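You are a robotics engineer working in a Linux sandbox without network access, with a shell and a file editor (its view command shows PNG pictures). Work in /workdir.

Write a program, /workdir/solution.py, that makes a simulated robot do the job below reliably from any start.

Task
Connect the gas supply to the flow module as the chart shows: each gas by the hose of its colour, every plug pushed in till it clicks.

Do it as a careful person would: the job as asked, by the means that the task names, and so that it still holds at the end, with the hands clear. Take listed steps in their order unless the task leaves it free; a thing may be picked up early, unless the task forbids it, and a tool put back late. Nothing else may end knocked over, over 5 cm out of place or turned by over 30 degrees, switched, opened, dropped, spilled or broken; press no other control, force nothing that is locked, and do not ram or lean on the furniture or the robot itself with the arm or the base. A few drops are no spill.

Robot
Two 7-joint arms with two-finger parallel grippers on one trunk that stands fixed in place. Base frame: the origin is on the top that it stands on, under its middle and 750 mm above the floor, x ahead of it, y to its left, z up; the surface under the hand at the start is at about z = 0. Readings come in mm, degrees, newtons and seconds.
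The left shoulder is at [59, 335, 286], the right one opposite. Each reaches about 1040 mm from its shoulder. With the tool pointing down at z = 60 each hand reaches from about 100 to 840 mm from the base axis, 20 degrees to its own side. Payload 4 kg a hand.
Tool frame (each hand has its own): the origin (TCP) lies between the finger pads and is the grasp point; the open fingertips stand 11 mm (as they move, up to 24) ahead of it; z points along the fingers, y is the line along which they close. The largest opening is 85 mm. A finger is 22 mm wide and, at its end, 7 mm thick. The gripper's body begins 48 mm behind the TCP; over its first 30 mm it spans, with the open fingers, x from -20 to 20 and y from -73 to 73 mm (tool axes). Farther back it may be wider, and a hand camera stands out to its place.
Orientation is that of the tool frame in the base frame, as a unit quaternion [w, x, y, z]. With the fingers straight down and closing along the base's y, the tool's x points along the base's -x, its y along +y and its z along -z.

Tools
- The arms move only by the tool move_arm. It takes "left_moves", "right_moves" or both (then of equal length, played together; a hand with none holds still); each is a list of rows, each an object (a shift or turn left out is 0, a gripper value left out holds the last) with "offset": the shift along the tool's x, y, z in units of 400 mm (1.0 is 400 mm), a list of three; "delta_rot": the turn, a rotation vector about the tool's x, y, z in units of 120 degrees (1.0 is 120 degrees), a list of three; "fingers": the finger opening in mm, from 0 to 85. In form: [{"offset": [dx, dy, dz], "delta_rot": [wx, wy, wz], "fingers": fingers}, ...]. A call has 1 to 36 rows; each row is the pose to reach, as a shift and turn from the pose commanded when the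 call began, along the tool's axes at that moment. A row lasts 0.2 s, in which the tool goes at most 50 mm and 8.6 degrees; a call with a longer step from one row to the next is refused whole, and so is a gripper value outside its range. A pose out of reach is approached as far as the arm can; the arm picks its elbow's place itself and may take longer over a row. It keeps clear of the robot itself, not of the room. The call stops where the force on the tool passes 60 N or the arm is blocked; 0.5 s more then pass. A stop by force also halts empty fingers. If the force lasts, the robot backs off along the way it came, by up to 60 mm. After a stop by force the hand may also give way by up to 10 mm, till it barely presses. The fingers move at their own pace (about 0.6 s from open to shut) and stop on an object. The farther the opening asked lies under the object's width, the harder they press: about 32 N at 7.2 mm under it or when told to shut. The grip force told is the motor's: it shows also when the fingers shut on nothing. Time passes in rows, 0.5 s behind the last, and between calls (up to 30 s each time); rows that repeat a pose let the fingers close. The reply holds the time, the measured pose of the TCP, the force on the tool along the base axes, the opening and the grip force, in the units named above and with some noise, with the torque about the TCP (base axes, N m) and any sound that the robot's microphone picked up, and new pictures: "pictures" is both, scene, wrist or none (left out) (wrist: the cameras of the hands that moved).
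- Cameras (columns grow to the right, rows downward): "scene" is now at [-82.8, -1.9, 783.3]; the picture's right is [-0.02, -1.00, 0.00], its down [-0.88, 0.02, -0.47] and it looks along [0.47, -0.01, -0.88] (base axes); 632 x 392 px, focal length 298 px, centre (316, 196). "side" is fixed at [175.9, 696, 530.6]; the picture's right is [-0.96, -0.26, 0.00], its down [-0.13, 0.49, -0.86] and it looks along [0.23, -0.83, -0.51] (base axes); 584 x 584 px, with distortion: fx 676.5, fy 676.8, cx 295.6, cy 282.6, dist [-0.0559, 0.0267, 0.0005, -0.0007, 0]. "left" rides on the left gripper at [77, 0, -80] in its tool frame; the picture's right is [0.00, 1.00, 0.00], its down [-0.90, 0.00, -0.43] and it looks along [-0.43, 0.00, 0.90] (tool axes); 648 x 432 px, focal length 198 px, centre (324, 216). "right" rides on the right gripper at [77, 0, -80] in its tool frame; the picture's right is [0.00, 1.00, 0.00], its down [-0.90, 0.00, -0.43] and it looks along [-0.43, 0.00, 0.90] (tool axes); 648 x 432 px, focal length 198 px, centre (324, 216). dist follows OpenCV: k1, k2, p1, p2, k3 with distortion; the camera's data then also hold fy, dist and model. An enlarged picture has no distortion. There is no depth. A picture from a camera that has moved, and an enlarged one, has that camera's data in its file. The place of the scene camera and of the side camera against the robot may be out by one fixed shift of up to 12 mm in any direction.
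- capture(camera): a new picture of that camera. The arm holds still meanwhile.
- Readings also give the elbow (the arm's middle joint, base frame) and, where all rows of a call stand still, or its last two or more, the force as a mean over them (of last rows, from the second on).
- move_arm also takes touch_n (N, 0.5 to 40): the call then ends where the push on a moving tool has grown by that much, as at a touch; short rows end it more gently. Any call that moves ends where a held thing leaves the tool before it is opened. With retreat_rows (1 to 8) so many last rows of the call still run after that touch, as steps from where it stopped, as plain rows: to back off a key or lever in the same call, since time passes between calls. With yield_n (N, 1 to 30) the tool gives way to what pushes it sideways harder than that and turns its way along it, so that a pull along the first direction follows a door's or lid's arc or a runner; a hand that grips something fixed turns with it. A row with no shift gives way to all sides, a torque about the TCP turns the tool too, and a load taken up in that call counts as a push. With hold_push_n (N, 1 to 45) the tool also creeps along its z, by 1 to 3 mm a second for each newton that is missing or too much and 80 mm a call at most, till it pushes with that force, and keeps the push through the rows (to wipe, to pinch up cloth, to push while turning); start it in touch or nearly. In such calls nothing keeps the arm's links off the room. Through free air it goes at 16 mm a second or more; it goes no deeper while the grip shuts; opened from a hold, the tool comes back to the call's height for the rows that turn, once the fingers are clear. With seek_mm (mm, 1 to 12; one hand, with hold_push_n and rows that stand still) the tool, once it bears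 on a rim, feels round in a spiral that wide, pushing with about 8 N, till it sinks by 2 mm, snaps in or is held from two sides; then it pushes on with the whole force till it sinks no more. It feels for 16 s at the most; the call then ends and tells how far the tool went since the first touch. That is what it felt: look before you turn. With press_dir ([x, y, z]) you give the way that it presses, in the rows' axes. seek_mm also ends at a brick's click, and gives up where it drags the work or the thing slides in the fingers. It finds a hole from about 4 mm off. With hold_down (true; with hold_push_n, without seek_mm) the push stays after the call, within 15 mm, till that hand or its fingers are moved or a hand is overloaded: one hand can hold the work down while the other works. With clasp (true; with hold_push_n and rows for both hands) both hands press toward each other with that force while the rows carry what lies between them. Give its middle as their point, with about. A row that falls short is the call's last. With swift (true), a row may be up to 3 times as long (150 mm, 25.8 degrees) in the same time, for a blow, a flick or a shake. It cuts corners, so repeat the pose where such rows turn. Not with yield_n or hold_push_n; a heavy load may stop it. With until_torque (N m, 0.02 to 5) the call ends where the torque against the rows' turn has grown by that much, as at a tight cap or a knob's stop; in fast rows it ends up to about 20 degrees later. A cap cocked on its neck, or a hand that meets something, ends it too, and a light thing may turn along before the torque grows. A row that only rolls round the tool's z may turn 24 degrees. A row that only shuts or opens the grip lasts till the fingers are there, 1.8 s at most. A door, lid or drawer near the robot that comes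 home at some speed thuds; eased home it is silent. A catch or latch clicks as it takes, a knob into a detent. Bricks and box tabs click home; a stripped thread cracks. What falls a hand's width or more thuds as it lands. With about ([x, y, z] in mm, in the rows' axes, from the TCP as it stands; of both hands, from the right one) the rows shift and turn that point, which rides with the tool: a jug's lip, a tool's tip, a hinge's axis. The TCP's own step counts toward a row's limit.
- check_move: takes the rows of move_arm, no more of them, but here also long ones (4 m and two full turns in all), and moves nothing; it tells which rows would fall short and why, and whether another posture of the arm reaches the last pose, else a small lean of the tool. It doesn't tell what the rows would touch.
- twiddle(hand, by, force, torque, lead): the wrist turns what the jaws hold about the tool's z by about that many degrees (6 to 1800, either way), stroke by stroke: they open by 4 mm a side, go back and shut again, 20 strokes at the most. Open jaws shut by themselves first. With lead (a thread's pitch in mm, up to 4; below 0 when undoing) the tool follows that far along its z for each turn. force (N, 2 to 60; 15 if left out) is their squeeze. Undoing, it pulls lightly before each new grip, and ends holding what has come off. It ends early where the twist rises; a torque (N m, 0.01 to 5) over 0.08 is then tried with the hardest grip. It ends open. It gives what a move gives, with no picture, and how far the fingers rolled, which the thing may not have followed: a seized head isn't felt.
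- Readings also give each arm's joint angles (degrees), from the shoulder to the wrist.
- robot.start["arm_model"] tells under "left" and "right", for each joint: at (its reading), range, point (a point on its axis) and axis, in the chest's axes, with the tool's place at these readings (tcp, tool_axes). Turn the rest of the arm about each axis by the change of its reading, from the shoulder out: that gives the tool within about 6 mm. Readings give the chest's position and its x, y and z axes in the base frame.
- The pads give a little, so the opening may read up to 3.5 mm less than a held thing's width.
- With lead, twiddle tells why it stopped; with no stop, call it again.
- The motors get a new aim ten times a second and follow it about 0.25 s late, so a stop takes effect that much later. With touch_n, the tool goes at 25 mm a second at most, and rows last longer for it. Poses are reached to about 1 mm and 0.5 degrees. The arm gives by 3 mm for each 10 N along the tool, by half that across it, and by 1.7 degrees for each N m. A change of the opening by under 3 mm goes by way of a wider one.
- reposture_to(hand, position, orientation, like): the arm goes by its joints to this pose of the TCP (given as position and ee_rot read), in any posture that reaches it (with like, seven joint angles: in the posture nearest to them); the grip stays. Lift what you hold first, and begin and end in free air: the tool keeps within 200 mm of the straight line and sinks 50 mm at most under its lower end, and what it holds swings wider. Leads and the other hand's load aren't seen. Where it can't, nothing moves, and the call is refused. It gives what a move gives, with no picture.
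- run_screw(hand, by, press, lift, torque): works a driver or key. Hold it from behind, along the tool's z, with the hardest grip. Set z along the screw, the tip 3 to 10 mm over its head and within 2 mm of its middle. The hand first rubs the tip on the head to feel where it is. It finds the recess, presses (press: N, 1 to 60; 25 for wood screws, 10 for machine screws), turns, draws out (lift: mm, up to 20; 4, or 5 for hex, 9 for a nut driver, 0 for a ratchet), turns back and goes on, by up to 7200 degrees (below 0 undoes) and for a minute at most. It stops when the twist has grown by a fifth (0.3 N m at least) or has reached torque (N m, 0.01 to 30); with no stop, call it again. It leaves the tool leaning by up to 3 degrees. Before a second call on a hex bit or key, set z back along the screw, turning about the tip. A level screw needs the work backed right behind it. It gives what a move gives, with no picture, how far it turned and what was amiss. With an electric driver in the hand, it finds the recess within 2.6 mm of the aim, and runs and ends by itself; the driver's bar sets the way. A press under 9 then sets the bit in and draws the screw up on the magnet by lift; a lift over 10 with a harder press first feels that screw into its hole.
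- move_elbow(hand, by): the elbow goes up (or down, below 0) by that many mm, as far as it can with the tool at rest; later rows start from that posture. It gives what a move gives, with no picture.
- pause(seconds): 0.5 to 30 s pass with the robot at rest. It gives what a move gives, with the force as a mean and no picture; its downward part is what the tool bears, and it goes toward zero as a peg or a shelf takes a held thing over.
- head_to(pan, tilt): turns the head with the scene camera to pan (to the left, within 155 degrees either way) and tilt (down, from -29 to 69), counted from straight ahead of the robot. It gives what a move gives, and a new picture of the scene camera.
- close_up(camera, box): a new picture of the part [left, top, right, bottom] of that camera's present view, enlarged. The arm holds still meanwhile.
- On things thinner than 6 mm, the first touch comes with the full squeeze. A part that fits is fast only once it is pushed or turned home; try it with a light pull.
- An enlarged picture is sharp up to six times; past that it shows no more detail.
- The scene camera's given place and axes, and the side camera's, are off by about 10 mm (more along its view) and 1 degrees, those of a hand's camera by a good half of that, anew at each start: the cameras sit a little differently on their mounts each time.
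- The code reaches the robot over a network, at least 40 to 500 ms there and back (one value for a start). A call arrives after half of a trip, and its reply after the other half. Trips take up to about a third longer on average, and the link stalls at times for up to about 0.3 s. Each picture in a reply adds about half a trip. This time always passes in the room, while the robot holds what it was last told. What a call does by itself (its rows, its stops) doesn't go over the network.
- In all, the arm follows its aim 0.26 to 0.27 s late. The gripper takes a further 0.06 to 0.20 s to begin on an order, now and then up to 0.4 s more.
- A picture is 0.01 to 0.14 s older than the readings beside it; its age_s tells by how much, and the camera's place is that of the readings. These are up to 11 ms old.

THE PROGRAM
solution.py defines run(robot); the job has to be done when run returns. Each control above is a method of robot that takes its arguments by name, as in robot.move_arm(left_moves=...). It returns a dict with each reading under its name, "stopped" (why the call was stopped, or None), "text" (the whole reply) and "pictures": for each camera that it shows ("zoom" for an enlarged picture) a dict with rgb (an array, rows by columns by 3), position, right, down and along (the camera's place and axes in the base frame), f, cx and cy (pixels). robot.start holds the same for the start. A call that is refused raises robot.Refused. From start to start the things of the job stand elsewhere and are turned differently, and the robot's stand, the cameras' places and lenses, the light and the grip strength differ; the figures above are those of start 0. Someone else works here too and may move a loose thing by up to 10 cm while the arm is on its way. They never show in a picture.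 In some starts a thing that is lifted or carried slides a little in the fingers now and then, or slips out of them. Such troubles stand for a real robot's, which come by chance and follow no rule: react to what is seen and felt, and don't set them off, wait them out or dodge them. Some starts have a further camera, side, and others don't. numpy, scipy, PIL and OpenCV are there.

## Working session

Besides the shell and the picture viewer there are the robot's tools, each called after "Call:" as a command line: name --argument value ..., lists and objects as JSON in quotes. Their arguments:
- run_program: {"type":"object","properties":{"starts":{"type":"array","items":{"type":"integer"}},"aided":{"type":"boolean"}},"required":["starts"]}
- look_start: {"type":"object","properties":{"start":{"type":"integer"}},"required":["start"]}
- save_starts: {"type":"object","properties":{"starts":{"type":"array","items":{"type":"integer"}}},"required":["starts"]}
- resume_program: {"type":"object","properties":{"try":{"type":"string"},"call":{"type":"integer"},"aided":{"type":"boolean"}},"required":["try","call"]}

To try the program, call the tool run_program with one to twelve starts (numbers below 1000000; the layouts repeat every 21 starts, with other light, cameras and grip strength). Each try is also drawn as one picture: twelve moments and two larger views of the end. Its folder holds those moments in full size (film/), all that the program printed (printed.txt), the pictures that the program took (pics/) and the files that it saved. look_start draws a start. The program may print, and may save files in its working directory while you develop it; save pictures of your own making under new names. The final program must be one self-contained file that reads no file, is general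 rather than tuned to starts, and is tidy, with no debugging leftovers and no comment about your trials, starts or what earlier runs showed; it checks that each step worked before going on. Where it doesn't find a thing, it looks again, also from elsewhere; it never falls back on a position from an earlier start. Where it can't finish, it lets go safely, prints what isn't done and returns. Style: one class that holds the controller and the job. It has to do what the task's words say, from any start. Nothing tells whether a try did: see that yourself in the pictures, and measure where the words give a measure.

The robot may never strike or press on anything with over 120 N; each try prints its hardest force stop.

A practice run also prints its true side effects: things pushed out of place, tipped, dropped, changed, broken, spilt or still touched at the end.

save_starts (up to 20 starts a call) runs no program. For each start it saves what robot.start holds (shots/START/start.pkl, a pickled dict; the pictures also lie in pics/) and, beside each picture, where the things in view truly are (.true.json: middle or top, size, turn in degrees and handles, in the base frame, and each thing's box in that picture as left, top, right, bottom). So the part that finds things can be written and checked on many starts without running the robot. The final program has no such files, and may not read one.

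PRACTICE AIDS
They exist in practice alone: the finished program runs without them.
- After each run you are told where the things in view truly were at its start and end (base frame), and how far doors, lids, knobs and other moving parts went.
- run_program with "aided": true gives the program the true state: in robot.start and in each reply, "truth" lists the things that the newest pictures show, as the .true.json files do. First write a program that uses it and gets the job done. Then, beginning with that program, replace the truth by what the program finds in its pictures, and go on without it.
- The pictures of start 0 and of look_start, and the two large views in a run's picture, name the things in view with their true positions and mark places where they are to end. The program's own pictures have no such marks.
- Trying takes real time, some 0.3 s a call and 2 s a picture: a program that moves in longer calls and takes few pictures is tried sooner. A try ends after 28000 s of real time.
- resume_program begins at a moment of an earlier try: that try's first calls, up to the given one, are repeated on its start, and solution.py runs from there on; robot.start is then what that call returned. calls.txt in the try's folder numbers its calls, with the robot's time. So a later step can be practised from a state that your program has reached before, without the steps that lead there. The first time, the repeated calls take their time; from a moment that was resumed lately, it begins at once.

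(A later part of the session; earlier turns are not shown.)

```bash
cd /workdir/dev; wc main.py; sed -n 1,420p main.py
```

```text
 1196  7880 64443 main.py
"""Connect the gas supply to the flow module with the coloured hoses, as the chart shows.

Lengths are in mm and angles in degrees, in the robot's base frame. A tool pose is the array
[x, y, z, yaw, tilt, roll]. At zero angles the fingers point down and the hand's camera is on the
robot's side of them; tilt leans the fingertips forward, away from the camera.
"""
from contextlib import suppress
from itertools import takewhile
from types import SimpleNamespace

import cv2
import numpy as np
from scipy import ndimage
from scipy.optimize import least_squares, linear_sum_assignment
from scipy.spatial.transform import Rotation

HANDS = ('left', 'right')
SIDE = {'left': 1, 'right': -1}
PARKED = {'left': np.array([360., 500., 340., 95., -15., 0.]),
          'right': np.array([360., -500., 340., -95., -15., 0.])}
READY = {'left': np.array([270., 120., 330., 50., -5., 0.]),
         'right': np.array([270., -120., 330., -50., -5., 0.])}
SHOULDER = {'left': np.array([60., 332., 286.]), 'right': np.array([60., -332., 286.])}
UPPER_ARM, FOREARM, WRIST_TO_TCP, ELBOW_SWING = 420.8, 314.4, 309.5, 33.
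MAST_RADIUS, ARM_BASE_RADIUS = 62., 75.
FINGERTIP, PAD_HALF_WIDTH = 23.6, 11.
GRIP_TILT, CARRY_HEIGHT = 8., 75.
TUG, PUSH, HARD_PUSH = 8., 17., 25.
MOST_STEPS = 60

# Places to survey the bench from: distance before the boxes, y, tilt, and how far back the map goes.
VIEWPOINTS = ((160, 0, -5, -20), (200, 130, -20, -130), (200, -130, -20, -130), (120, 60, -5, 0), (120, -60, -5, 0),
              (250, 0, -20, -130))

# Hue and saturation of the five colours, with the bench top taken as neutral.
COLOURS = {'brown': (19, .46), 'red': (0, .63), 'blue': (225, .65), 'green': (135, .5),
           'yellow': (48, .72)}

# The two boxes: a row of five ringed sockets on each front face.
SOCKET_HEIGHT, SOCKET_PITCH, RING_RADIUS = 40., 46., 13.
BOX_HEIGHT, BOX_HALF_WIDTH, CHART_SETBACK = 100., 135., 80.

# A plug, measured along its axis from the middle of its coloured sleeve.
PLUG_RADIUS, SLEEVE_RADIUS, CONE_RADIUS, HOSE_RADIUS = 7., 6.7, 4.55, 2.
SLEEVE_END, HOSE_START, COLLAR_END, PIN_END = 11.4, 19., 18.5, 33.
HOSE_LENGTH = 560.

# The figures 1 to 5 in the chart's type: nine rows of ink, from 0 to 9.
DIGITS = ('014999 899998 538998 018997 018997 029997 039996 039995 049994',
          '069982 598798 795399 452597 002992 029930 299300 899774 999995',
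          '169983 698799 563299 004996 004994 341598 992598 997895 389950',
          '007997 019997 059796 087695 394695 791794 998998 666997 000892',
          '499998 598665 596430 699996 463498 331498 993597 997895 389960')


def tool_axes(pose):
    """The tool's axes (as columns) for one pose or a stack of them."""
    angles = np.asarray(pose, float)[..., 3:] * [1, -1, 1]
    return Rotation.from_euler('ZYX', angles, degrees=True).as_matrix() * [-1, 1, -1]


def heading(yaw):
    """The level unit vector(s) that point along a yaw angle."""
    yaw = np.radians(yaw)
    return np.stack([np.cos(yaw), np.sin(yaw), np.zeros_like(yaw)], -1)


def bearing(vectors):
    return np.degrees(np.arctan2(vectors[..., 1], vectors[..., 0]))


def wrap(angle):
    return (angle + 180) % 360 - 180


def grid(*axes):
    """All combinations of the given values, one to a row."""
    return np.stack(np.meshgrid(*axes, indexing='ij'), -1).reshape(-1, len(axes)).astype(float)


def project(view, points):
    local = (np.asarray(points, float) - view.eye) @ view.axes
    return view.centre + view.f * local[..., :2] / np.maximum(local[..., 2:], 1e-3)


def lookup(image, pixels, outside=0.):
    """Interpolated values of an image at any array of pixel places."""
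    flat = np.clip(pixels.reshape(-1, 2) - .5, -1e4, 1e4).astype(np.float32)
    count = len(flat)
    padded = np.resize(flat, (count // 512 + 1, 512, 2))
    values = cv2.remap(image, padded, None, cv2.INTER_LINEAR, borderValue=(outside,) * 4)
    return values.reshape((-1,) + image.shape[2:])[:count].reshape(pixels.shape[:-1] + image.shape[2:])


def sample(view, image, points, outside=0.):
    return lookup(image, project(view, points), outside)


def remounted(view, fix):
    """The view with its camera shifted by fix[:3] and turned by fix[3:], in the camera's axes."""
    moved = SimpleNamespace(**vars(view))
    moved.eye = view.eye + view.axes @ fix[:3]
    moved.axes = view.axes @ Rotation.from_rotvec(fix[3:], degrees=True).as_matrix()
    return moved


def tints(image):
    """How much (0 to 1) each pixel of a white-balanced image shows of each of the colours."""
    hue, saturation, value = cv2.split(cv2.cvtColor(image.astype(np.float32), cv2.COLOR_RGB2HSV))
    off = np.stack([np.abs(wrap(hue - h)) for h, _ in COLOURS.values()])
    nearest = off.argmin(0)
    clear = np.clip((saturation * value - .03) / .04, 0, 1) * (off.min(0) < 30)
    return {colour: (np.clip((saturation / full - .3) / .4, 0, 1) * clear * (nearest == k)).astype(np.float32)
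            for k, (colour, (_, full)) in enumerate(COLOURS.items())}


def socket_row(box):
    """The five sockets, from left to right, of a box given as [x, y, z, yaw] of the middle one."""
    return box[:3] + np.outer(2 - np.arange(5), SOCKET_PITCH * heading(box[3] + 90))


def find_boxes(view):
    """Both rows of ringed sockets in one view, as [supply, flow module]; None if they don't show."""
    xs, ys = np.arange(300., 640., 2.), np.arange(-520., 520., 2.)
    centres = grid(xs, ys, [SOCKET_HEIGHT])
    turn = np.linspace(0, 2 * np.pi, 12, endpoint=False)
    spokes = np.stack([0 * turn, np.cos(turn), np.sin(turn)], -1)
    image = np.log(view.image + 12)
    ring, around = (sample(view, image, centres[:, None] + radius * spokes) for radius in (9, 16.5))
    step = ring - around
    mean_step = step.mean(1, keepdims=True)
    size = np.linalg.norm(mean_step, axis=2)
    weakest = np.sort((step * mean_step).sum(2) / (size + 1e-6), 1)[:, 1]
    mottle = np.linalg.norm(ring - ring.mean(1, keepdims=True), axis=2).mean(1)
    hole = (ring.mean(1) - sample(view, image, centres)).max(1)
    score = np.clip(np.minimum(weakest - mottle, 2 * hole), 0, .6).reshape(len(xs), len(ys))
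    score = ndimage.maximum_filter(score, (2, 3)).astype(np.float32)
    rows = grid(xs, ys, [SOCKET_HEIGHT], np.arange(-24., 25., 2.))
    rows = rows[np.repeat(score.ravel() > .1, 25)]
    if not len(rows):
        return None
    places = rows[:, None, :2] + (2 - np.arange(5))[:, None] * SOCKET_PITCH * heading(rows[:, None, 3] + 90)[..., :2]
    each = lookup(score, ((places - [xs[0], ys[0]]) / 2 + .5)[..., ::-1])
    merit = each.mean(1) + np.sort(each, 1)[:, 1] - 1e-3 * np.abs(rows[:, 3])
    boxes = []
    for _ in range(2):
        best = merit.argmax()
        if merit[best] < .3:
            return None
        boxes.append(rows[best])
        merit[np.linalg.norm(rows[:, :2] - rows[best, :2], axis=1) < 5 * SOCKET_PITCH] = 0
    return np.array(sorted(boxes, key=lambda box: -np.ptp(ring_colours(view, box), axis=1).mean()))


def ring_colours(view, box):
    """The colours of a box's five rings, each as a share of the ring's brightness."""
    spokes = grid([0], [-6.5, 6.5], [-6.5, 6.5])
    colours = np.median(sample(view, view.image, socket_row(box)[:, None] + spokes), 1)
    return colours / (colours.max(1, keepdims=True) + 1)


def ring_pixel(view, centre, yaw):
    """The exact pixel of a ring's middle, from its outer edge; None unless the whole ring shows."""
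    turn = np.linspace(0, 2 * np.pi, 48, endpoint=False)
    across, up = heading(yaw + 90), np.array([0, 0, 1.])
    spokes = np.outer(np.cos(turn), across) + np.outer(np.sin(turn), up)
    terms = np.stack([np.cos(turn), np.sin(turn), turn * 0 + 1, np.cos(2 * turn), np.sin(2 * turn)], 1)
    for span in (6, 4, 2):
        radii = RING_RADIUS + np.arange(-span, span, .1)
        profiles = sample(view, view.image, centre + spokes[:, None] * radii[:, None], np.nan)
        if np.isnan(profiles).any():
            return None
        slopes = np.linalg.norm(ndimage.gaussian_filter1d(profiles, 4, 1, order=1, mode='nearest'), axis=2)
        edge = radii[slopes.argmax(1)]
        weights = np.ones(len(turn))
        for _ in range(8):
            fit = np.linalg.lstsq(terms * weights[:, None], edge * weights, rcond=None)[0]
            misfit = edge - terms @ fit
            weights = 1 / np.hypot(1, misfit / .3)
        centre = centre + fit[0] * across + fit[1] * up
    whole = (np.abs(misfit) < .5).mean() > .9 and abs(fit[2] - RING_RADIUS) < .9
    return project(view, centre) if whole else None


def adjust(views, boxes):
    """The camera's mounting error and the boxes' places that agree best with the rings in the views."""
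    guess = np.concatenate([np.zeros(6), boxes.ravel()])

    def sockets(values):
        return np.concatenate([socket_row(box) for box in values[6:].reshape(2, 4)])

    def misfit(values, sightings):
        places = sockets(values)
        errors = [(project(remounted(view, values[:6]), places[found]) - pixels).ravel() * 200 / view.f
                  for view, found, pixels in sightings]
        leash = np.concatenate([values[:3] / 8, values[3:6], values[[8, 12]] - SOCKET_HEIGHT])
        return np.concatenate(errors + [.1 * leash])

    for _ in range(3):
        sightings = []
        for view in views:
            seen = remounted(view, guess[:6])
            pixels = [ring_pixel(seen, place, guess[9 + 4 * (k // 5)]) for k, place in enumerate(sockets(guess))]
            found = [k for k, pixel in enumerate(pixels) if pixel is not None]
            if found:
                sightings.append((view, found, np.array([pixels[k] for k in found])))
        if not sightings:
            break
        fit = least_squares(misfit, guess, args=(sightings,), loss='soft_l1', f_scale=.3)
        guess = fit.x
    enough = sum(len(found) > 1 for _, found, _ in sightings) >= 4
    return guess[:6], guess[6:].reshape(2, 4), np.sqrt(np.mean(fit.fun ** 2)) if enough else np.inf


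def chart_bars(view):
    """The pixel boxes (left, top, width, height) of the chart's coloured bars; None unless all show."""
    image = cv2.GaussianBlur(view.image, (0, 0), 1)
    bars = {}
    for colour, tint in tints(image / np.median(image, (0, 1))).items():
        solid = cv2.morphologyEx((tint > .5).astype(np.uint8), cv2.MORPH_OPEN, np.ones((3, 3)))
        blobs = [blob for blob in cv2.connectedComponentsWithStats(solid)[2][1:]
                 if 2.5 < blob[2] / blob[3] < 8 and blob[4] > .4 * blob[2] * blob[3]]
        if not blobs:
            return None
        bars[colour] = max(blobs, key=lambda blob: blob[4])[:4]
    boxes = np.array(list(bars.values()))
    stacked = max(np.ptp(boxes[:, 0]), np.ptp(boxes[:, 2])) < .4 * np.median(boxes[:, 2])
    return bars if stacked else None


def digit_beside(view, bar):
    """The dark figure right of a chart bar, as a 9 by 6 picture of its ink."""
    left, top, width, height = bar
    middle = top + height // 2
    patch = view.image[max(middle - width // 4, 0):middle + width // 4, left + width + 2:left + width * 7 // 5].mean(2)
    if patch.size < 50:
        return None
    ink = np.clip((np.percentile(patch, 80) - patch) / (np.percentile(patch, 80) - patch.min() + 1), 0, 1)
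    blobs = cv2.connectedComponentsWithStats((ink > .5).astype(np.uint8))[2][1:]
    if not len(blobs):
        return None
    x, y, w, h, _ = max(blobs, key=lambda blob: blob[3])
    return cv2.resize(ink[y:y + h, x:x + w], (6, 9), interpolation=cv2.INTER_AREA)


def chart_numbers(view):
    """The flow module's inlet number for each colour as the chart gives it; None if it can't be read."""
    bars = chart_bars(view)
    figures = [digit_beside(view, bar) for bar in (bars or {}).values()]
    if not figures or any(figure is None for figure in figures):
        return None
    shapes = [[int(ink) for ink in digit.replace(' ', '')] for digit in DIGITS]
    likeness = np.corrcoef([figure.ravel() for figure in figures], shapes)[:5, 5:]
    rows, numbers = linear_sum_assignment(-likeness)
    if likeness[rows, numbers].min() < .6:
        return None
    return {colour: int(number) + 1 for colour, number in zip(bars, numbers)}


def top_view(views, low, high, scale):
    """Views from one place merged into a map of the bench between two corners, scale mm to the pixel."""
    eye = views[0].eye
    xs, ys = (np.arange(high[k] - scale / 2, low[k], -scale) for k in (0, 1))
    points = grid(xs, ys, [PLUG_RADIUS]).reshape(len(xs), len(ys), 3)
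    image = np.full(points.shape, np.nan, np.float32)
    for view in views:
        part = sample(view, view.image, points, np.nan)
        white = np.nanmedian(part[::3, ::3], (0, 1))
        image = np.where(np.isnan(image), part / white, image)
    image = np.nan_to_num(image, nan=1.)
    light = np.log(image.mean(2) + .1)
    fine = light - cv2.GaussianBlur(light, (0, 0), 3 / scale)
    top = SimpleNamespace(image=image, white=white, eye=eye, scale=scale, points=points,
                          axes=np.array([[0., -1, 0], [-1, 0, 0], [0, 0, -1]]),
                          f=(eye[2] - PLUG_RADIUS) / scale, centre=(np.array(high) - eye[:2])[::-1] / scale,
                          tint=tints(cv2.GaussianBlur(image, (0, 0), .6)),
                          glint=np.clip(cv2.GaussianBlur(np.abs(fine), (0, 0), 1.2 / scale) / .2, 0, 1))
    top.coloured = sum(top.tint.values())
    return top


def on_top(along, across, radius):
    """Points (along, across, up) on the upper side of a round part of the plug."""
    points = grid(along, across, [0])
    points[:, 2] = np.sqrt(np.maximum(radius ** 2 - points[:, 1] ** 2, 0))
    return points


def plug_likeness(top, colour, poses):
    """How well a level plug of this colour matches the map at each pose [x, y, z, yaw]."""
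    ahead, beside = heading(poses[:, 3])[:, None], heading(poses[:, 3] + 90)[:, None]

    def values(image, part):
        points = poses[:, None, :3] + part[:, :1] * ahead + part[:, 1:2] * beside + part[:, 2:] * [0, 0, 1]
        return sample(top, image, points)

    tint = top.tint[colour]
    sleeve = on_top(np.linspace(-10, 10, 7), np.linspace(-5.8, 5.8, 5), PLUG_RADIUS)
    front = np.concatenate([on_top([13.5, 17], [-4.5, 0, 4.5], PLUG_RADIUS), on_top([23, 27, 31], [0], 3.5)])
    back = np.concatenate([on_top([-14, -17], [0], 4), grid([-14.5], [-5.5, 5.5], [0])])
    own = values(tint, sleeve).mean(1)
    hidden = values(top.coloured, sleeve).mean(1) - own
    hose = values(tint, grid([-22, -25, -28], [-2.5, 0, 2.5], [0])).reshape(-1, 3, 3).max(2).mean(1)
    shine = values(top.glint, front) * (1 - values(top.coloured, front))
    return (own + .4 * hidden + .3 * hose + .4 * shine.mean(1)
            - .6 * values(tint, grid(np.linspace(-10, 10, 5), [-9.5, 9.5], [0])).mean(1)
            - .6 * values(tint, front).mean(1) - .3 * values(tint, back).mean(1))


def fit_plug(top, colour, place):
    """The plug of this colour that best explains the map near a place, with its sleeve's middle as centre."""
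    poses = grid([-5, 0, 5], [-5, 0, 5], [0], np.arange(0, 360, 15)) + [*place, 0]
    likeness = plug_likeness(top, colour, poses)
    first = poses[likeness.argmax()]
    turned = np.abs(wrap(poses[:, 3] - first[3])) > 90
    fits = []
    for pose in (first, poses[turned][likeness[turned].argmax()]):
        for shift, turn in ((2, 6), (1, 3), (.4, 1.2)):
            steps = np.arange(-2, 3)
            near = pose + grid(shift * steps, shift * steps, [0], turn * steps)
            values = plug_likeness(top, colour, near)
            pose = near[values.argmax()]
        fits.append((values.max(), pose))
    (score, pose), (other, _) = sorted(fits, key=lambda fit: -fit[0])
    return SimpleNamespace(colour=colour, centre=pose[:3], yaw=wrap(pose[3]), score=score, margin=score - other)


def find_plugs(top, colour, ignored):
    """The plugs of one colour on the map, best match first, but for any that show at the ignored places."""
    mass, surround = (cv2.GaussianBlur(top.tint[colour], (0, 0), size / top.scale) for size in (4.5, 14))
    peaks = (mass == ndimage.maximum_filter(mass, int(12 / top.scale))) & (mass > .38) & (mass - surround > .2)
    plugs = []
    for place in top.points[peaks][np.argsort((surround - mass)[peaks])][:8]:
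        known = [plug.centre for plug in plugs] + list(ignored)
        if any(np.linalg.norm(project(top, place) - project(top, other)) * top.scale < 13 for other in known):
            continue
        plug = fit_plug(top, colour, place)
        if plug.score > 1.05 and all(np.linalg.norm(plug.centre - other.centre) > 12 for other in plugs):
            plugs.append(plug)
    return sorted(plugs, key=lambda plug: -plug.score)


def trace_hose(top, plug, steps=60):
    """Points [x, y, z, yaw] every 5 mm along a plug's hose, also under other hoses, as far as it shows."""
    tint = cv2.GaussianBlur(top.tint[plug.colour], (0, 0), 1.2 / top.scale)
    evidence = np.maximum(tint, .4 * top.coloured)
    start = plug.centre - HOSE_START * heading(plug.yaw)
    paths, merit = np.array([[[*start, plug.yaw + 180]]]), np.zeros(1)
    bends = np.arange(-27., 28., 4.5)
    for k in range(steps):
        ends = np.repeat(paths[:, -1], len(bends), 0)
        ends[:, 3] += np.tile(bends, len(paths))
        ends[:, :3] += 5 * heading(ends[:, 3])
        ends[:, 2] = max(HOSE_RADIUS, start[2] * (1 - k / 18))
        gain = np.repeat(merit, len(bends)) + sample(top, evidence, ends[:, :3]) - np.tile(bends / 45, len(paths)) ** 2
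        order = np.argsort(-gain)
        distinct = np.unique(np.round(ends[order] / [1.5, 1.5, 1, 9]), axis=0, return_index=True)[1]
        keep = order[np.sort(distinct)[:40]]
        paths, merit = np.concatenate([paths[keep // len(bends)], ends[keep, None]], 1), gain[keep]
    hose = paths[0]
    own = sample(top, tint, hose[:, :3])
    retraced = np.tril((np.linalg.norm(hose[:, None, :2] - hose[:, :2], axis=2) < 3)
                       & (np.abs(wrap(hose[:, None, 3] - hose[:, 3])) > 150)).any(1)
    faded = [np.convolve(values, np.ones(span), 'valid') < .6
             for values, span in ((sample(top, evidence, hose[:, :3]), 3), (own, min(20, steps)))]
    lost = min((k for signs in (retraced, *faded) for k in np.flatnonzero(signs)), default=steps)
    return hose[:max(np.flatnonzero(own[:lost + 1] > .4), default=0) + 1]


def stand_in(colour, centre, yaw):
    """A plug that is supposed at a place, and not seen there."""
    return SimpleNamespace(colour=colour, centre=centre, yaw=yaw, score=0.)


def far_end(top, plugs):
    """A stand-in for the plug at the far end of the longest hose that leads off from any of these; None if none does."""
    hose = max((trace_hose(top, plug, int(HOSE_LENGTH / 5)) for plug in plugs), key=len)
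    return stand_in(plugs[0].colour, hose[-1, :3] + HOSE_START * heading(hose[-1, 3]), hose[-1, 3]) if len(hose) > 8 else None


def strokes(top, lines):
    """A map with ones along these lines, each given by its points and its half width."""
    drawn = np.zeros_like(top.coloured)
    for points, radius in lines:
        cv2.polylines(drawn, [project(top, points).astype(np.int32)], False, 1, int(2 * radius / top.scale))
    return drawn


def surroundings(top, plug, hose, others):
    """Three maps in one: the plug with its hose, whatever else lies about, and the other plugs alone."""
    def axis(of, *lengths):
        return of.centre + np.outer(lengths, heading(of.yaw))

    def outline(of):
        return [(axis(of, -6, COLLAR_END - 5), PLUG_RADIUS), (axis(of, 2 - HOSE_START, PIN_END - 3), 3.5)]

    lead = np.vstack([plug.centre, hose[:, :3]])
    own = np.maximum(strokes(top, outline(plug)), .5 * strokes(top, [(lead, HOSE_RADIUS)]))
    own_colour = strokes(top, [(axis(plug, -8, 8), PLUG_RADIUS + 2.5), (lead, HOSE_RADIUS + 2.5)])
    other_end = strokes(top, [(trace_hose(top, other, 42)[:, :3], HOSE_RADIUS) for other in others
                              if other.colour == plug.colour])
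    bodies = strokes(top, [line for other in others for line in outline(other)])
    clutter = np.maximum.reduce([top.coloured - top.tint[plug.colour], top.coloured * (1 - own_colour), bodies, other_end])
    disc = cv2.getStructuringElement(cv2.MORPH_ELLIPSE, (int(9 / top.scale),) * 2)
    return np.dstack([own, clutter, np.maximum(bodies, cv2.morphologyEx(clutter, cv2.MORPH_OPEN, disc))])


def room_round(top, clutter):
    """A map of the distance to the nearest clutter."""
    return np.minimum(cv2.distanceTransform((clutter < .5).astype(np.uint8), cv2.DIST_L2, 3) * top.scale, 100)


def socket_gap(top, colour, socket, yaw):
    """How far the plug of this colour stands out from being home in a socket; None if it isn't in it."""
    gaps = np.arange(-3, 14, .2)
    centres = socket - (COLLAR_END + gaps)[:, None] * heading(yaw)
    axes = np.stack([heading(yaw), heading(yaw + 90), [0, 0, 1]])

    def tint(along, across, radius=PLUG_RADIUS):
        return sample(top, top.tint[colour], centres[:, None] + on_top(along, across, radius) @ axes).mean(1)
```

```bash
cd /workdir/dev; sed -n 420,800p main.py
```

```text
        return sample(top, top.tint[colour], centres[:, None] + on_top(along, across, radius) @ axes).mean(1)

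    across = [-3, -1.5, 0, 1.5, 3]
    sleeve = tint(np.linspace(-9, 9, 7), [-4.5, -2, 0, 2, 4.5])
    front = tint(SLEEVE_END - np.array([.4, 1, 2]), across) - tint(SLEEVE_END + np.array([.4, 1, 2]), across)
    back = tint([.4 - SLEEVE_END, 1 - SLEEVE_END], across) - tint([-13, -14.5, -16], [-2, 0, 2], 4)
    match = sleeve + front + .5 * back
    best = match.argmax()
    return gaps[best] if sleeve[best] > .6 and match[best] > 1 else None


def sleeve_edges(margin):
    """Points (along, across, up) just inside and just outside those edges of the sleeve that show from behind."""
    def arc(along, radius, angles):
        points = grid(along, np.radians(angles))
        return np.stack([points[:, 0], radius * np.sin(points[:, 1]), radius * np.cos(points[:, 1])], 1)

    upper, lower = np.linspace(-60, 60, 11), [-132, -122, -112, -102, -95, 95, 102, 112, 122, 132]
    return [np.concatenate([arc([SLEEVE_END + 1.5 * out], SLEEVE_RADIUS, upper), arc([-SLEEVE_END], CONE_RADIUS - out, upper),
                            arc([-SLEEVE_END], SLEEVE_RADIUS + out, lower)]) for out in (-margin, margin)]


def fit_hold(view, colour, expected):
    """How a plug sits in the fingers, from a white-balanced view in the tool's frame; None if not properly.

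    A hold is [x, y, z, tilt]: the sleeve's middle in the tool's frame, and the tilt that sets the plug level.
    """
    tint = tints(cv2.GaussianBlur(view.image, (0, 0), 1.5))

    def seen(image, holds, part):
        tilt = np.radians(holds[:, 3])
        sin, cos, zero = np.sin(tilt), np.cos(tilt), 0 * tilt
        axes = np.array([[-cos, zero, sin], [zero, zero + 1, zero], [-sin, zero, -cos]]).transpose(2, 0, 1)
        return sample(view, image, holds[:, None, :3] + part @ axes).mean(1)

    body = on_top(np.linspace(-9, 9, 7), [-4, 0, 4], PLUG_RADIUS)
    sight = np.append(expected[:3] - view.eye, 0) / np.linalg.norm(expected[:3] - view.eye)
    moves = np.array([sight, [0, 1, 0, 0], [sight[2], 0, -sight[0], 0], [0, 0, 0, 1]])
    near = np.arange(-3, 4)
    hold = expected
    for margin, steps in ((.9, ([-3, 0, 3], [-2, -1, 0, 1, 2], np.arange(-9, 9, .6), np.arange(-24, 25, 3))),
                          (.5, (near, .25 * near, .25 * near, near)), (.25, (.4 * near, .08 * near, .08 * near, .4 * near))):
        holds = hold + grid(*steps) @ moves
        inside, outside = (seen(tint[colour], holds, part) for part in sleeve_edges(margin))
        match = inside - outside + .5 * seen(tint[colour], holds, body)
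        best = (match - .008 * (holds[:, 2] - expected[2]) ** 2 - .002 * np.abs(holds[:, 3] - expected[3])).argmax()
        hold = holds[best]
    foreign = seen(sum(tint.values()) - tint[colour], hold[None], on_top(np.arange(-10, 18), [-3, 3], PLUG_RADIUS))
    return hold if match[best] > .75 and foreign[0] < .2 else None


def carrying(hold, centre, yaw):
    """The tool pose that puts a held plug level, with its sleeve's middle at a point."""
    pose = np.array([0, 0, 0, yaw, hold[3], 0.])
    pose[:3] = centre - tool_axes(pose) @ hold[:3]
    return pose


def touching(places, yaws, tilts):
    """Tool poses with the fingertips on the bench, either side of things that lie at these places."""
    tilt = np.radians(tilts)
    height = FINGERTIP * np.cos(tilt) + PAD_HALF_WIDTH * np.abs(np.sin(tilt))
    level = places[:, :2] - ((height - PLUG_RADIUS) * np.tan(tilt))[:, None] * heading(yaws)[:, :2]
    return np.column_stack([level, height, yaws, tilts, 0 * tilts])


def raised(pose, height):
    return pose + [0, 0, height, 0, 0, 0]


def at_height(pose, height):
    return raised(pose, height - pose[2])


def gripper_outline(poses, openings):
    """Points on the outside of the fingers, the gripper's body, the wrist and the camera, for each pose."""
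    sections = [(11, 7, 24), (11, 13, 14), (13, 15, 0), (14, 17, -13), (14, 31, -27), (18, 42, -48), (20, 52, -70)]
    fingers = np.concatenate([grid([-x, x], [-y, 0, y], [z]) for x, y, z in sections])
    wrist = [47 * heading(yaw) - [0, 0, back] for yaw in range(0, 360, 45) for back in (85, 160, 260)]
    points = np.concatenate([fingers, wrist, grid([45, 75, 105], [-30, 30], [-110, -68])])
    spread = np.zeros_like(points)
    spread[:len(fingers), 1] = np.sign(fingers[:, 1]) / 2
    local = points + np.reshape(openings, (-1, 1, 1)) * spread
    return poses[:, None, :3] + local @ tool_axes(poses).transpose(0, 2, 1)


def postures(hand, poses):
    """The joint angles that reach each pose with the elbow swung outward, well clear of the head."""
    axes = tool_axes(poses)
    line = poses[:, :3] - WRIST_TO_TCP * axes[:, :, 2] - SHOULDER[hand]
    span = np.linalg.norm(line, axis=1)
    lift = np.arccos(np.clip((UPPER_ARM ** 2 + span ** 2 - FOREARM ** 2) / (2 * UPPER_ARM * span), -1, 1))
    bend = np.arccos(np.clip((span ** 2 - UPPER_ARM ** 2 - FOREARM ** 2) / (2 * UPPER_ARM * FOREARM), -1, 1))
    swing = np.full(len(poses), -SIDE[hand] * np.radians(ELBOW_SWING))
    upper = (Rotation.from_euler('ZYZ', np.column_stack([np.arctan2(line[:, 1], line[:, 0]), np.arccos(line[:, 2] / span), swing]))
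             * Rotation.from_rotvec(np.outer(-lift, [0, 1, 0])))
    wrist = (upper * Rotation.from_rotvec(np.outer(bend, [0, 1, 0]))).inv() * Rotation.from_matrix(axes * [-1, -1, 1])
    joints = np.column_stack([upper.as_euler('ZYZ'), bend, wrist.as_euler('ZYZ')])
    return np.degrees(joints) * [-SIDE[hand], 1, SIDE[hand], 1, SIDE[hand], 1, SIDE[hand]]


def within_wrist_range(hand, poses):
    """The poses with their yaw counted as this arm's wrist can take it, and the degrees that its joints have to spare."""
    joints = postures(hand, poses)
    usual = SIDE[hand] * (80 - joints[:, 6])
    poses = poses.copy()
    poses[:, 3] = usual + wrap(poses[:, 3] - usual)
    return poses, np.minimum.reduce([170 - np.abs(joints[:, 6]), 6 * (145 - joints[:, 3]), 3 * (joints[:, 3] - 20)])


def sleeve_grips(plug):
    """Ways to take a plug by its sleeve, each with a cost for its awkwardness.

    A grip's run leads from the sleeve to where the open fingers come down; from there they plough in.
    """
    shift, skew, tilt, gape, run = grid([0, -3.5, -7], np.arange(-50, 51, 10), [GRIP_TILT, 18], [20, 25],
                                        [0, 18, 30, 42, -18, -30, -42]).T
    places = plug.centre + np.outer(shift, heading(plug.yaw))
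    costs = ((skew / 36) ** 2 - shift / 12 + (tilt - GRIP_TILT) / 16 + (25 - gape) / 20
             + (run != 0) * (.4 + np.abs(run) / 90 + np.abs(skew) / 40) + (run < 0) * tilt / 30)
    return SimpleNamespace(pinch=False, place=places, pose=touching(places, plug.yaw + skew, tilt), cost=costs,
                           opening=gape + .48 * np.abs(skew), run=np.outer(run, heading(plug.yaw)))


def hose_grips(drags):
    """Ways to pinch a hose for each of these drags, each with a cost for its awkwardness."""
    index, skew, flip, tilt, gape = grid(range(len(drags)), np.arange(-56, 57, 14), [0, 180], [0, 8, 16], [13, 20]).T
    drags = np.array(drags)[index.astype(int)]
    starts = np.array([drag.start for drag in drags])
    costs = 2 + np.array([drag.cost for drag in drags]) + (skew / 50) ** 2 + tilt / 24 + (20 - gape) / 20
    openings = (gape + 2 * PAD_HALF_WIDTH * np.abs(np.sin(np.radians(skew)))) / np.cos(np.radians(skew))
    return SimpleNamespace(pinch=True, place=starts[:, :3], pose=touching(starts, starts[:, 3] + skew + flip, tilt),
                           cost=costs, opening=openings, run=0 * starts[:, :3], drag=drags)


def trailed(chain, ends):
    """Where the links of a chain lie when its first one has been pulled straight to each of these ends."""
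    links = np.linalg.norm(np.diff(chain, axis=0), axis=1)
    chains = np.tile(chain[:, None], (1, len(ends), 1))
    for share in np.linspace(.1, 1, 10):
        chains[0] = chain[0] + share * (ends - chain[0])
        for k, link in enumerate(links):
            span = chains[k + 1] - chains[k]
            chains[k + 1] = chains[k] + span * link / np.maximum(np.linalg.norm(span, axis=1, keepdims=True), link)
    return chains


def crowding(top, maps, grips):
    """For each grip, a cost for what lies under and between the fingers where they come down, and in their way."""
    def seen(along, shares, outward=(0,), part=1.):
        along, share, out = grid(along, shares, outward).T
        across = share * grips.opening[:, None] + np.sign(share) * out
        points = ((grips.place + part * grips.run)[:, None] + along[:, None] * heading(grips.pose[:, None, 3])
                  + across[..., None] * heading(grips.pose[:, None, 3] + 90))
        return np.moveaxis(sample(top, maps, points), 2, 0)

    pad = np.linspace(-12, 12, 9)
    first, midway, last = (seen(pad, [-.5, .5], [0, 2.5, 5, 7.5], part) for part in (1, .5, 0))
    between, gripped = (seen(pad, np.linspace(-.42, .42, 8), part=part) for part in (1, 0))
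    through = np.minimum(*(seen(end * np.array([13, 17, 21]), np.linspace(-.55, .55, 15))[1].max(1) for end in (-1, 1)))
    landing = 2 * first[1].max(1) + 4 * first[1].mean(1) + 10 * between[1].mean(1) + 3 * through
    ploughed = 3 * last[1].mean(1) + 3 * gripped[1].mean(1)
    on_own = np.hstack([first[0], midway[0], last[0]]).max(1)
    on_others = np.hstack([first[2], midway[2], last[2], between[2], gripped[2], .3 * seen(pad, [-.5, .5], [10, 13])[2]]).max(1)
    return landing + ploughed + 3.5 * on_own + 4 * on_others


def shifted(poses, shifts):
    return poses + np.concatenate([shifts, 0 * shifts], -1)


class HoseJob:
    """The controller of both arms and the job that they do."""

    def __init__(self, robot):
        self.robot = robot
        self.reading = robot.start
        self.aim = {hand: self.measured(hand, 0.) for hand in HANDS}
        self.hand = None
        self.lens = {}
        for hand in HANDS:
            view, axes = self.as_view(robot.start['pictures'][hand]), tool_axes(self.aim[hand])
            view.eye, view.axes = (view.eye - self.aim[hand][:3]) @ axes, axes.T @ view.axes
            self.lens[hand] = view
        self.fix = {hand: np.zeros(6) for hand in HANDS}
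        self.pad_offset = dict.fromkeys(HANDS, 0.)
        self.boxes_seen_by = {}
        self.white = np.ones(3)
        self.gas = {}
        self.seated = set()
        self.pressed = set()
        self.heard_click = self.heard_pop = False
        self.tried = {colour: [] for colour in COLOURS}

    # ---- Motion

    def note(self, reply):
        """Keep a reply as the latest reading, and mind whether a plug was heard to click in or to pop out."""
        self.reading = reply
        self.heard_click |= 'snap' in str(reply.get('heard'))
        self.heard_pop |= 'pop' in str(reply.get('heard'))

    def measured(self, hand, near_yaw):
        """The hand's pose as last read, its yaw counted from the nearest full turn."""
        w, x, y, z = self.reading[hand + '_ee_rot']
        axes = Rotation.from_quat([x, y, z, w]).as_matrix()
        yaw, pitch, roll = Rotation.from_matrix(axes * [-1, 1, -1]).as_euler('ZYX', degrees=True)
        return np.array([*self.reading[hand + '_position'], near_yaw + wrap(yaw - near_yaw), -pitch, roll])

    def rows(self, hand, path):
        """A list of poses as rows of move_arm."""
        start = self.aim[hand]
        axes = tool_axes(start)
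        return [{'offset': ((pose[:3] - start[:3]) @ axes / 400).tolist(),
                 'delta_rot': (Rotation.from_matrix(axes.T @ tool_axes(pose)).as_rotvec(degrees=True) / 120).tolist()}
                for pose in path]

    def path(self, hand, goals, step, turn=8.):
        """Poses from the hand's aim through the goals, at most step mm and turn degrees apart."""
        path = [self.aim[hand]]
        for goal in goals:
            start, change = path[-1], goal - path[-1]
            count = int(max(np.linalg.norm(change[:3]) / step, np.linalg.norm(change[3:]) / turn)) + 1
            path += [start + change * k / count for k in range(1, count + 1)]
        return path[1:]

    def play(self, paths, fingers=None, rest=2, **options):
        """Run the hands' paths together and let them settle. True if nothing stopped them."""
        def shortfall():
            return max(np.abs(self.measured(hand, path[-1][3]) - path[-1]).max() for hand, path in paths.items())

        count = max(map(len, paths.values())) + rest
        paths = {hand: path + path[-1:] * (count - len(path)) for hand, path in paths.items()}
        for first in range(0, count, 36):
            moves = {hand + '_moves': self.rows(hand, path[first:first + 36]) for hand, path in paths.items()}
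            if fingers is not None:
                moves[self.hand + '_moves'][0]['fingers'] = fingers
            self.note(self.robot.move_arm(**moves, **options))
            for hand, path in paths.items():
                self.aim[hand] = path[first:first + 36][-1]
            if self.reading['stopped']:
                break
        if not self.reading['stopped'] and shortfall() > 3:
            self.note(self.robot.pause(seconds=.6))
        for hand in paths:
            self.aim[hand] = self.measured(hand, self.aim[hand][3])
        return not self.reading['stopped'] and shortfall() < 6

    def move(self, *goals, step=45., **options):
        """Move the working hand through the goals."""
        return self.play({self.hand: self.path(self.hand, goals, step)}, **options)

    def bring(self, hand, pose, fingers):
        """Make this the working hand and take it to a pose in free air, elbow outward. The other hand parks."""
        if hand != self.hand:
            goals = {hand: READY[hand], self.hand: PARKED.get(self.hand)}
            self.play({each: self.path(each, [goal], 45.) for each, goal in goals.items() if each}, rest=0)
            self.hand = hand
        above = raised(pose, max(170 - pose[2], 0))
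        x, y, z, w = Rotation.from_matrix(tool_axes(above)).as_quat()
        with suppress(self.robot.Refused):
            self.note(self.robot.reposture_to(hand=hand, position=above[:3].tolist(), orientation=[w, x, y, z],
                                              like=postures(hand, above[None])[0].tolist()))
            self.aim[hand] = self.measured(hand, pose[3])
        return self.move(pose, fingers=fingers, rest=3)

    def park_both(self):
        paths = {}
        for hand, pose in self.aim.items():
            back = np.array([min(pose[0], PARKED[hand][0]), pose[1], max(pose[2], 250), pose[3] + 25 * SIDE[hand], 0, 0])
            paths[hand] = self.path(hand, [back, PARKED[hand]] if abs(pose[1]) < 400 else [PARKED[hand]], 45.)
        self.play(paths)
        self.hand = None

    def in_reach(self, *goals):
        rows = self.rows(self.hand, self.path(self.hand, goals, 120., 30.))
        return 'every row is in reach' in self.robot.check_move(**{self.hand + '_moves': rows})['text']

    def ease(self, *goals, force=5, fingers=None):
        """Move slowly through the goals, but stop at a touch. True if there was none."""
        return self.move(*goals, step=5., rest=1, touch_n=force, fingers=fingers)

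    def grip(self):
        """Shut the fingers, and give the width of what is between them."""
        self.note(self.robot.move_arm(**{self.hand + '_moves': [{'fingers': 0}]}))
        return self.width

    @property
    def width(self):
        return self.reading[self.hand + '_grip_width']

    def let_go(self, opening=26):
        """Open the fingers and draw them back, clear of what they held."""
        pose = self.aim[self.hand]
        self.move(pose, fingers=max(opening, self.width), rest=1)
        away = shifted(pose, -30 * tool_axes(pose)[:, 2])
        self.move(away, raised(away, max(120 - away[2], 10)), step=30., rest=1)

    def rise_free(self):
        """Rise slowly with open fingers. If a connected hose has caught on them, give it slack and shake it off."""
        for twist in (0, 40, -40, 70, -70):
            pose = self.aim[self.hand]
            if np.linalg.norm(self.reading[self.hand + '_ft_force']) < 5:
                if not self.seated or self.ease(raised(pose, 140), fingers=85) or not self.reading['stopped']:
                    return
            slack = np.array([self.boxes[:, 0].min() - 150, pose[1] / 2, 120, np.clip(pose[3], -60, 60), 0, 0])
            low = slack + [0, 0, -55, twist, 0, 0]
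            self.move(slack, low, fingers=85, step=20.)
            self.move(raised(low, 55), step=20., fingers=40 if twist else 85)

    def clearance(self, poses, openings):
        """How far the hand stays, at each pose, from the boxes, the chart, the seated plugs and the robot."""
        points = gripper_outline(poses, openings)
        level, height = points[..., :2], points[..., 2]
        gaps = [np.linalg.norm(level, axis=2) - MAST_RADIUS]
        gaps += [np.linalg.norm(level - base[:2], axis=2) - ARM_BASE_RADIUS for base in SHOULDER.values()]
        for index, box in enumerate(self.boxes):
            before, aside = (box[:3] - points) @ heading(box[3]), (points - box[:3]) @ heading(box[3] + 90)
            gaps += [np.maximum.reduce([before, height - BOX_HEIGHT - 4, np.abs(aside) - 250]), before + CHART_SETBACK]
            gaps += [np.maximum.reduce([before - 55, np.abs(aside - (2 - k) * SOCKET_PITCH) - 12, height - box[2] - 10])
                     for k in range(5) if (index, k) in self.seated]
        return np.min(gaps, (0, 2))

    # ---- Pictures

    @staticmethod
    def as_view(picture):
        return SimpleNamespace(image=picture['rgb'].astype(np.float32), eye=np.array(picture['position'], float),
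                               axes=np.stack([picture['right'], picture['down'], picture['along']], 1),
                               f=picture['f'], centre=np.array([picture['cx'], picture['cy']]))

    def zoom(self, camera, whole, pixels):
        """An enlarged view of that part of the camera's whole view which holds these pixels."""
        size = np.array(whole.image.shape[1::-1])
        pixels = np.clip(pixels, 0, size)
        half = np.maximum(np.ptp(pixels, axis=0) / size, 1 / 6).max() * size / 2
        middle = np.clip((pixels.min(0) + pixels.max(0)) / 2, half, size - half)
        box = [int(round(edge)) for edge in (*(middle - half), *(middle + half))]
        return self.as_view(self.robot.close_up(camera=camera, box=box)['pictures']['zoom'])

    def raw_look(self, points):
        """The working hand's enlarged view of these points, with the camera where it is said to be."""
        pose, whole = self.aim[self.hand], SimpleNamespace(**vars(self.lens[self.hand]))
        whole.eye, whole.axes = pose[:3] + tool_axes(pose) @ whole.eye, tool_axes(pose) @ whole.axes
        return self.zoom(self.hand, whole, project(remounted(whole, self.fix[self.hand]), points))

    def look(self, points):
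        return remounted(self.raw_look(points), self.fix[self.hand])

    # ---- The sockets

    @property
    def boxes(self):
        return self.boxes_seen_by[self.hand]

    def calibrate(self, hand):
        """Find the sockets with this hand's camera, and from several views its true mounting too."""
        for x, y, z, tilt in ((330, 0, 200, 28), (300, 30, 240, 32), (360, -30, 260, 20), (250, 0, 200, 28)):
            self.bring(hand, np.array([x, y, z, 0., tilt, 0.]), 85)
            wide = self.raw_look(grid([x + 60, x + 200], [y - 380, y + 380], [SOCKET_HEIGHT]))
            boxes = find_boxes(wide)
            if boxes is not None:
                break
        else:
            return False
        views = [wide]
        order = (0, 1) if hand == 'right' else (1, 0)
        for index, turn in zip(np.repeat(order, 2), (0, 40, -40, 0) if hand == 'right' else (0, -40, 40, 0)):
            box = boxes[index]
            stand = box[:3] - 50 * heading(box[3]) - 30 * heading(box[3] + turn) + [0, 0, 100]
            self.move(np.array([*stand, box[3] + turn, 12., 0.]), rest=3)
            views.append(self.raw_look((socket_row(box)[:, None] + grid([0], [-24, 24], [-24, 24])).reshape(-1, 3)))
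        self.fix[hand], self.boxes_seen_by[hand], error = adjust(views, boxes)
        return error < .3

    def socket(self, socket):
        """The place and the yaw of a socket, which is named by its box and its count from the left."""
        box = self.boxes[socket[0]]
        return socket_row(box)[socket[1]], box[3]

    def from_boxes(self, points):
```

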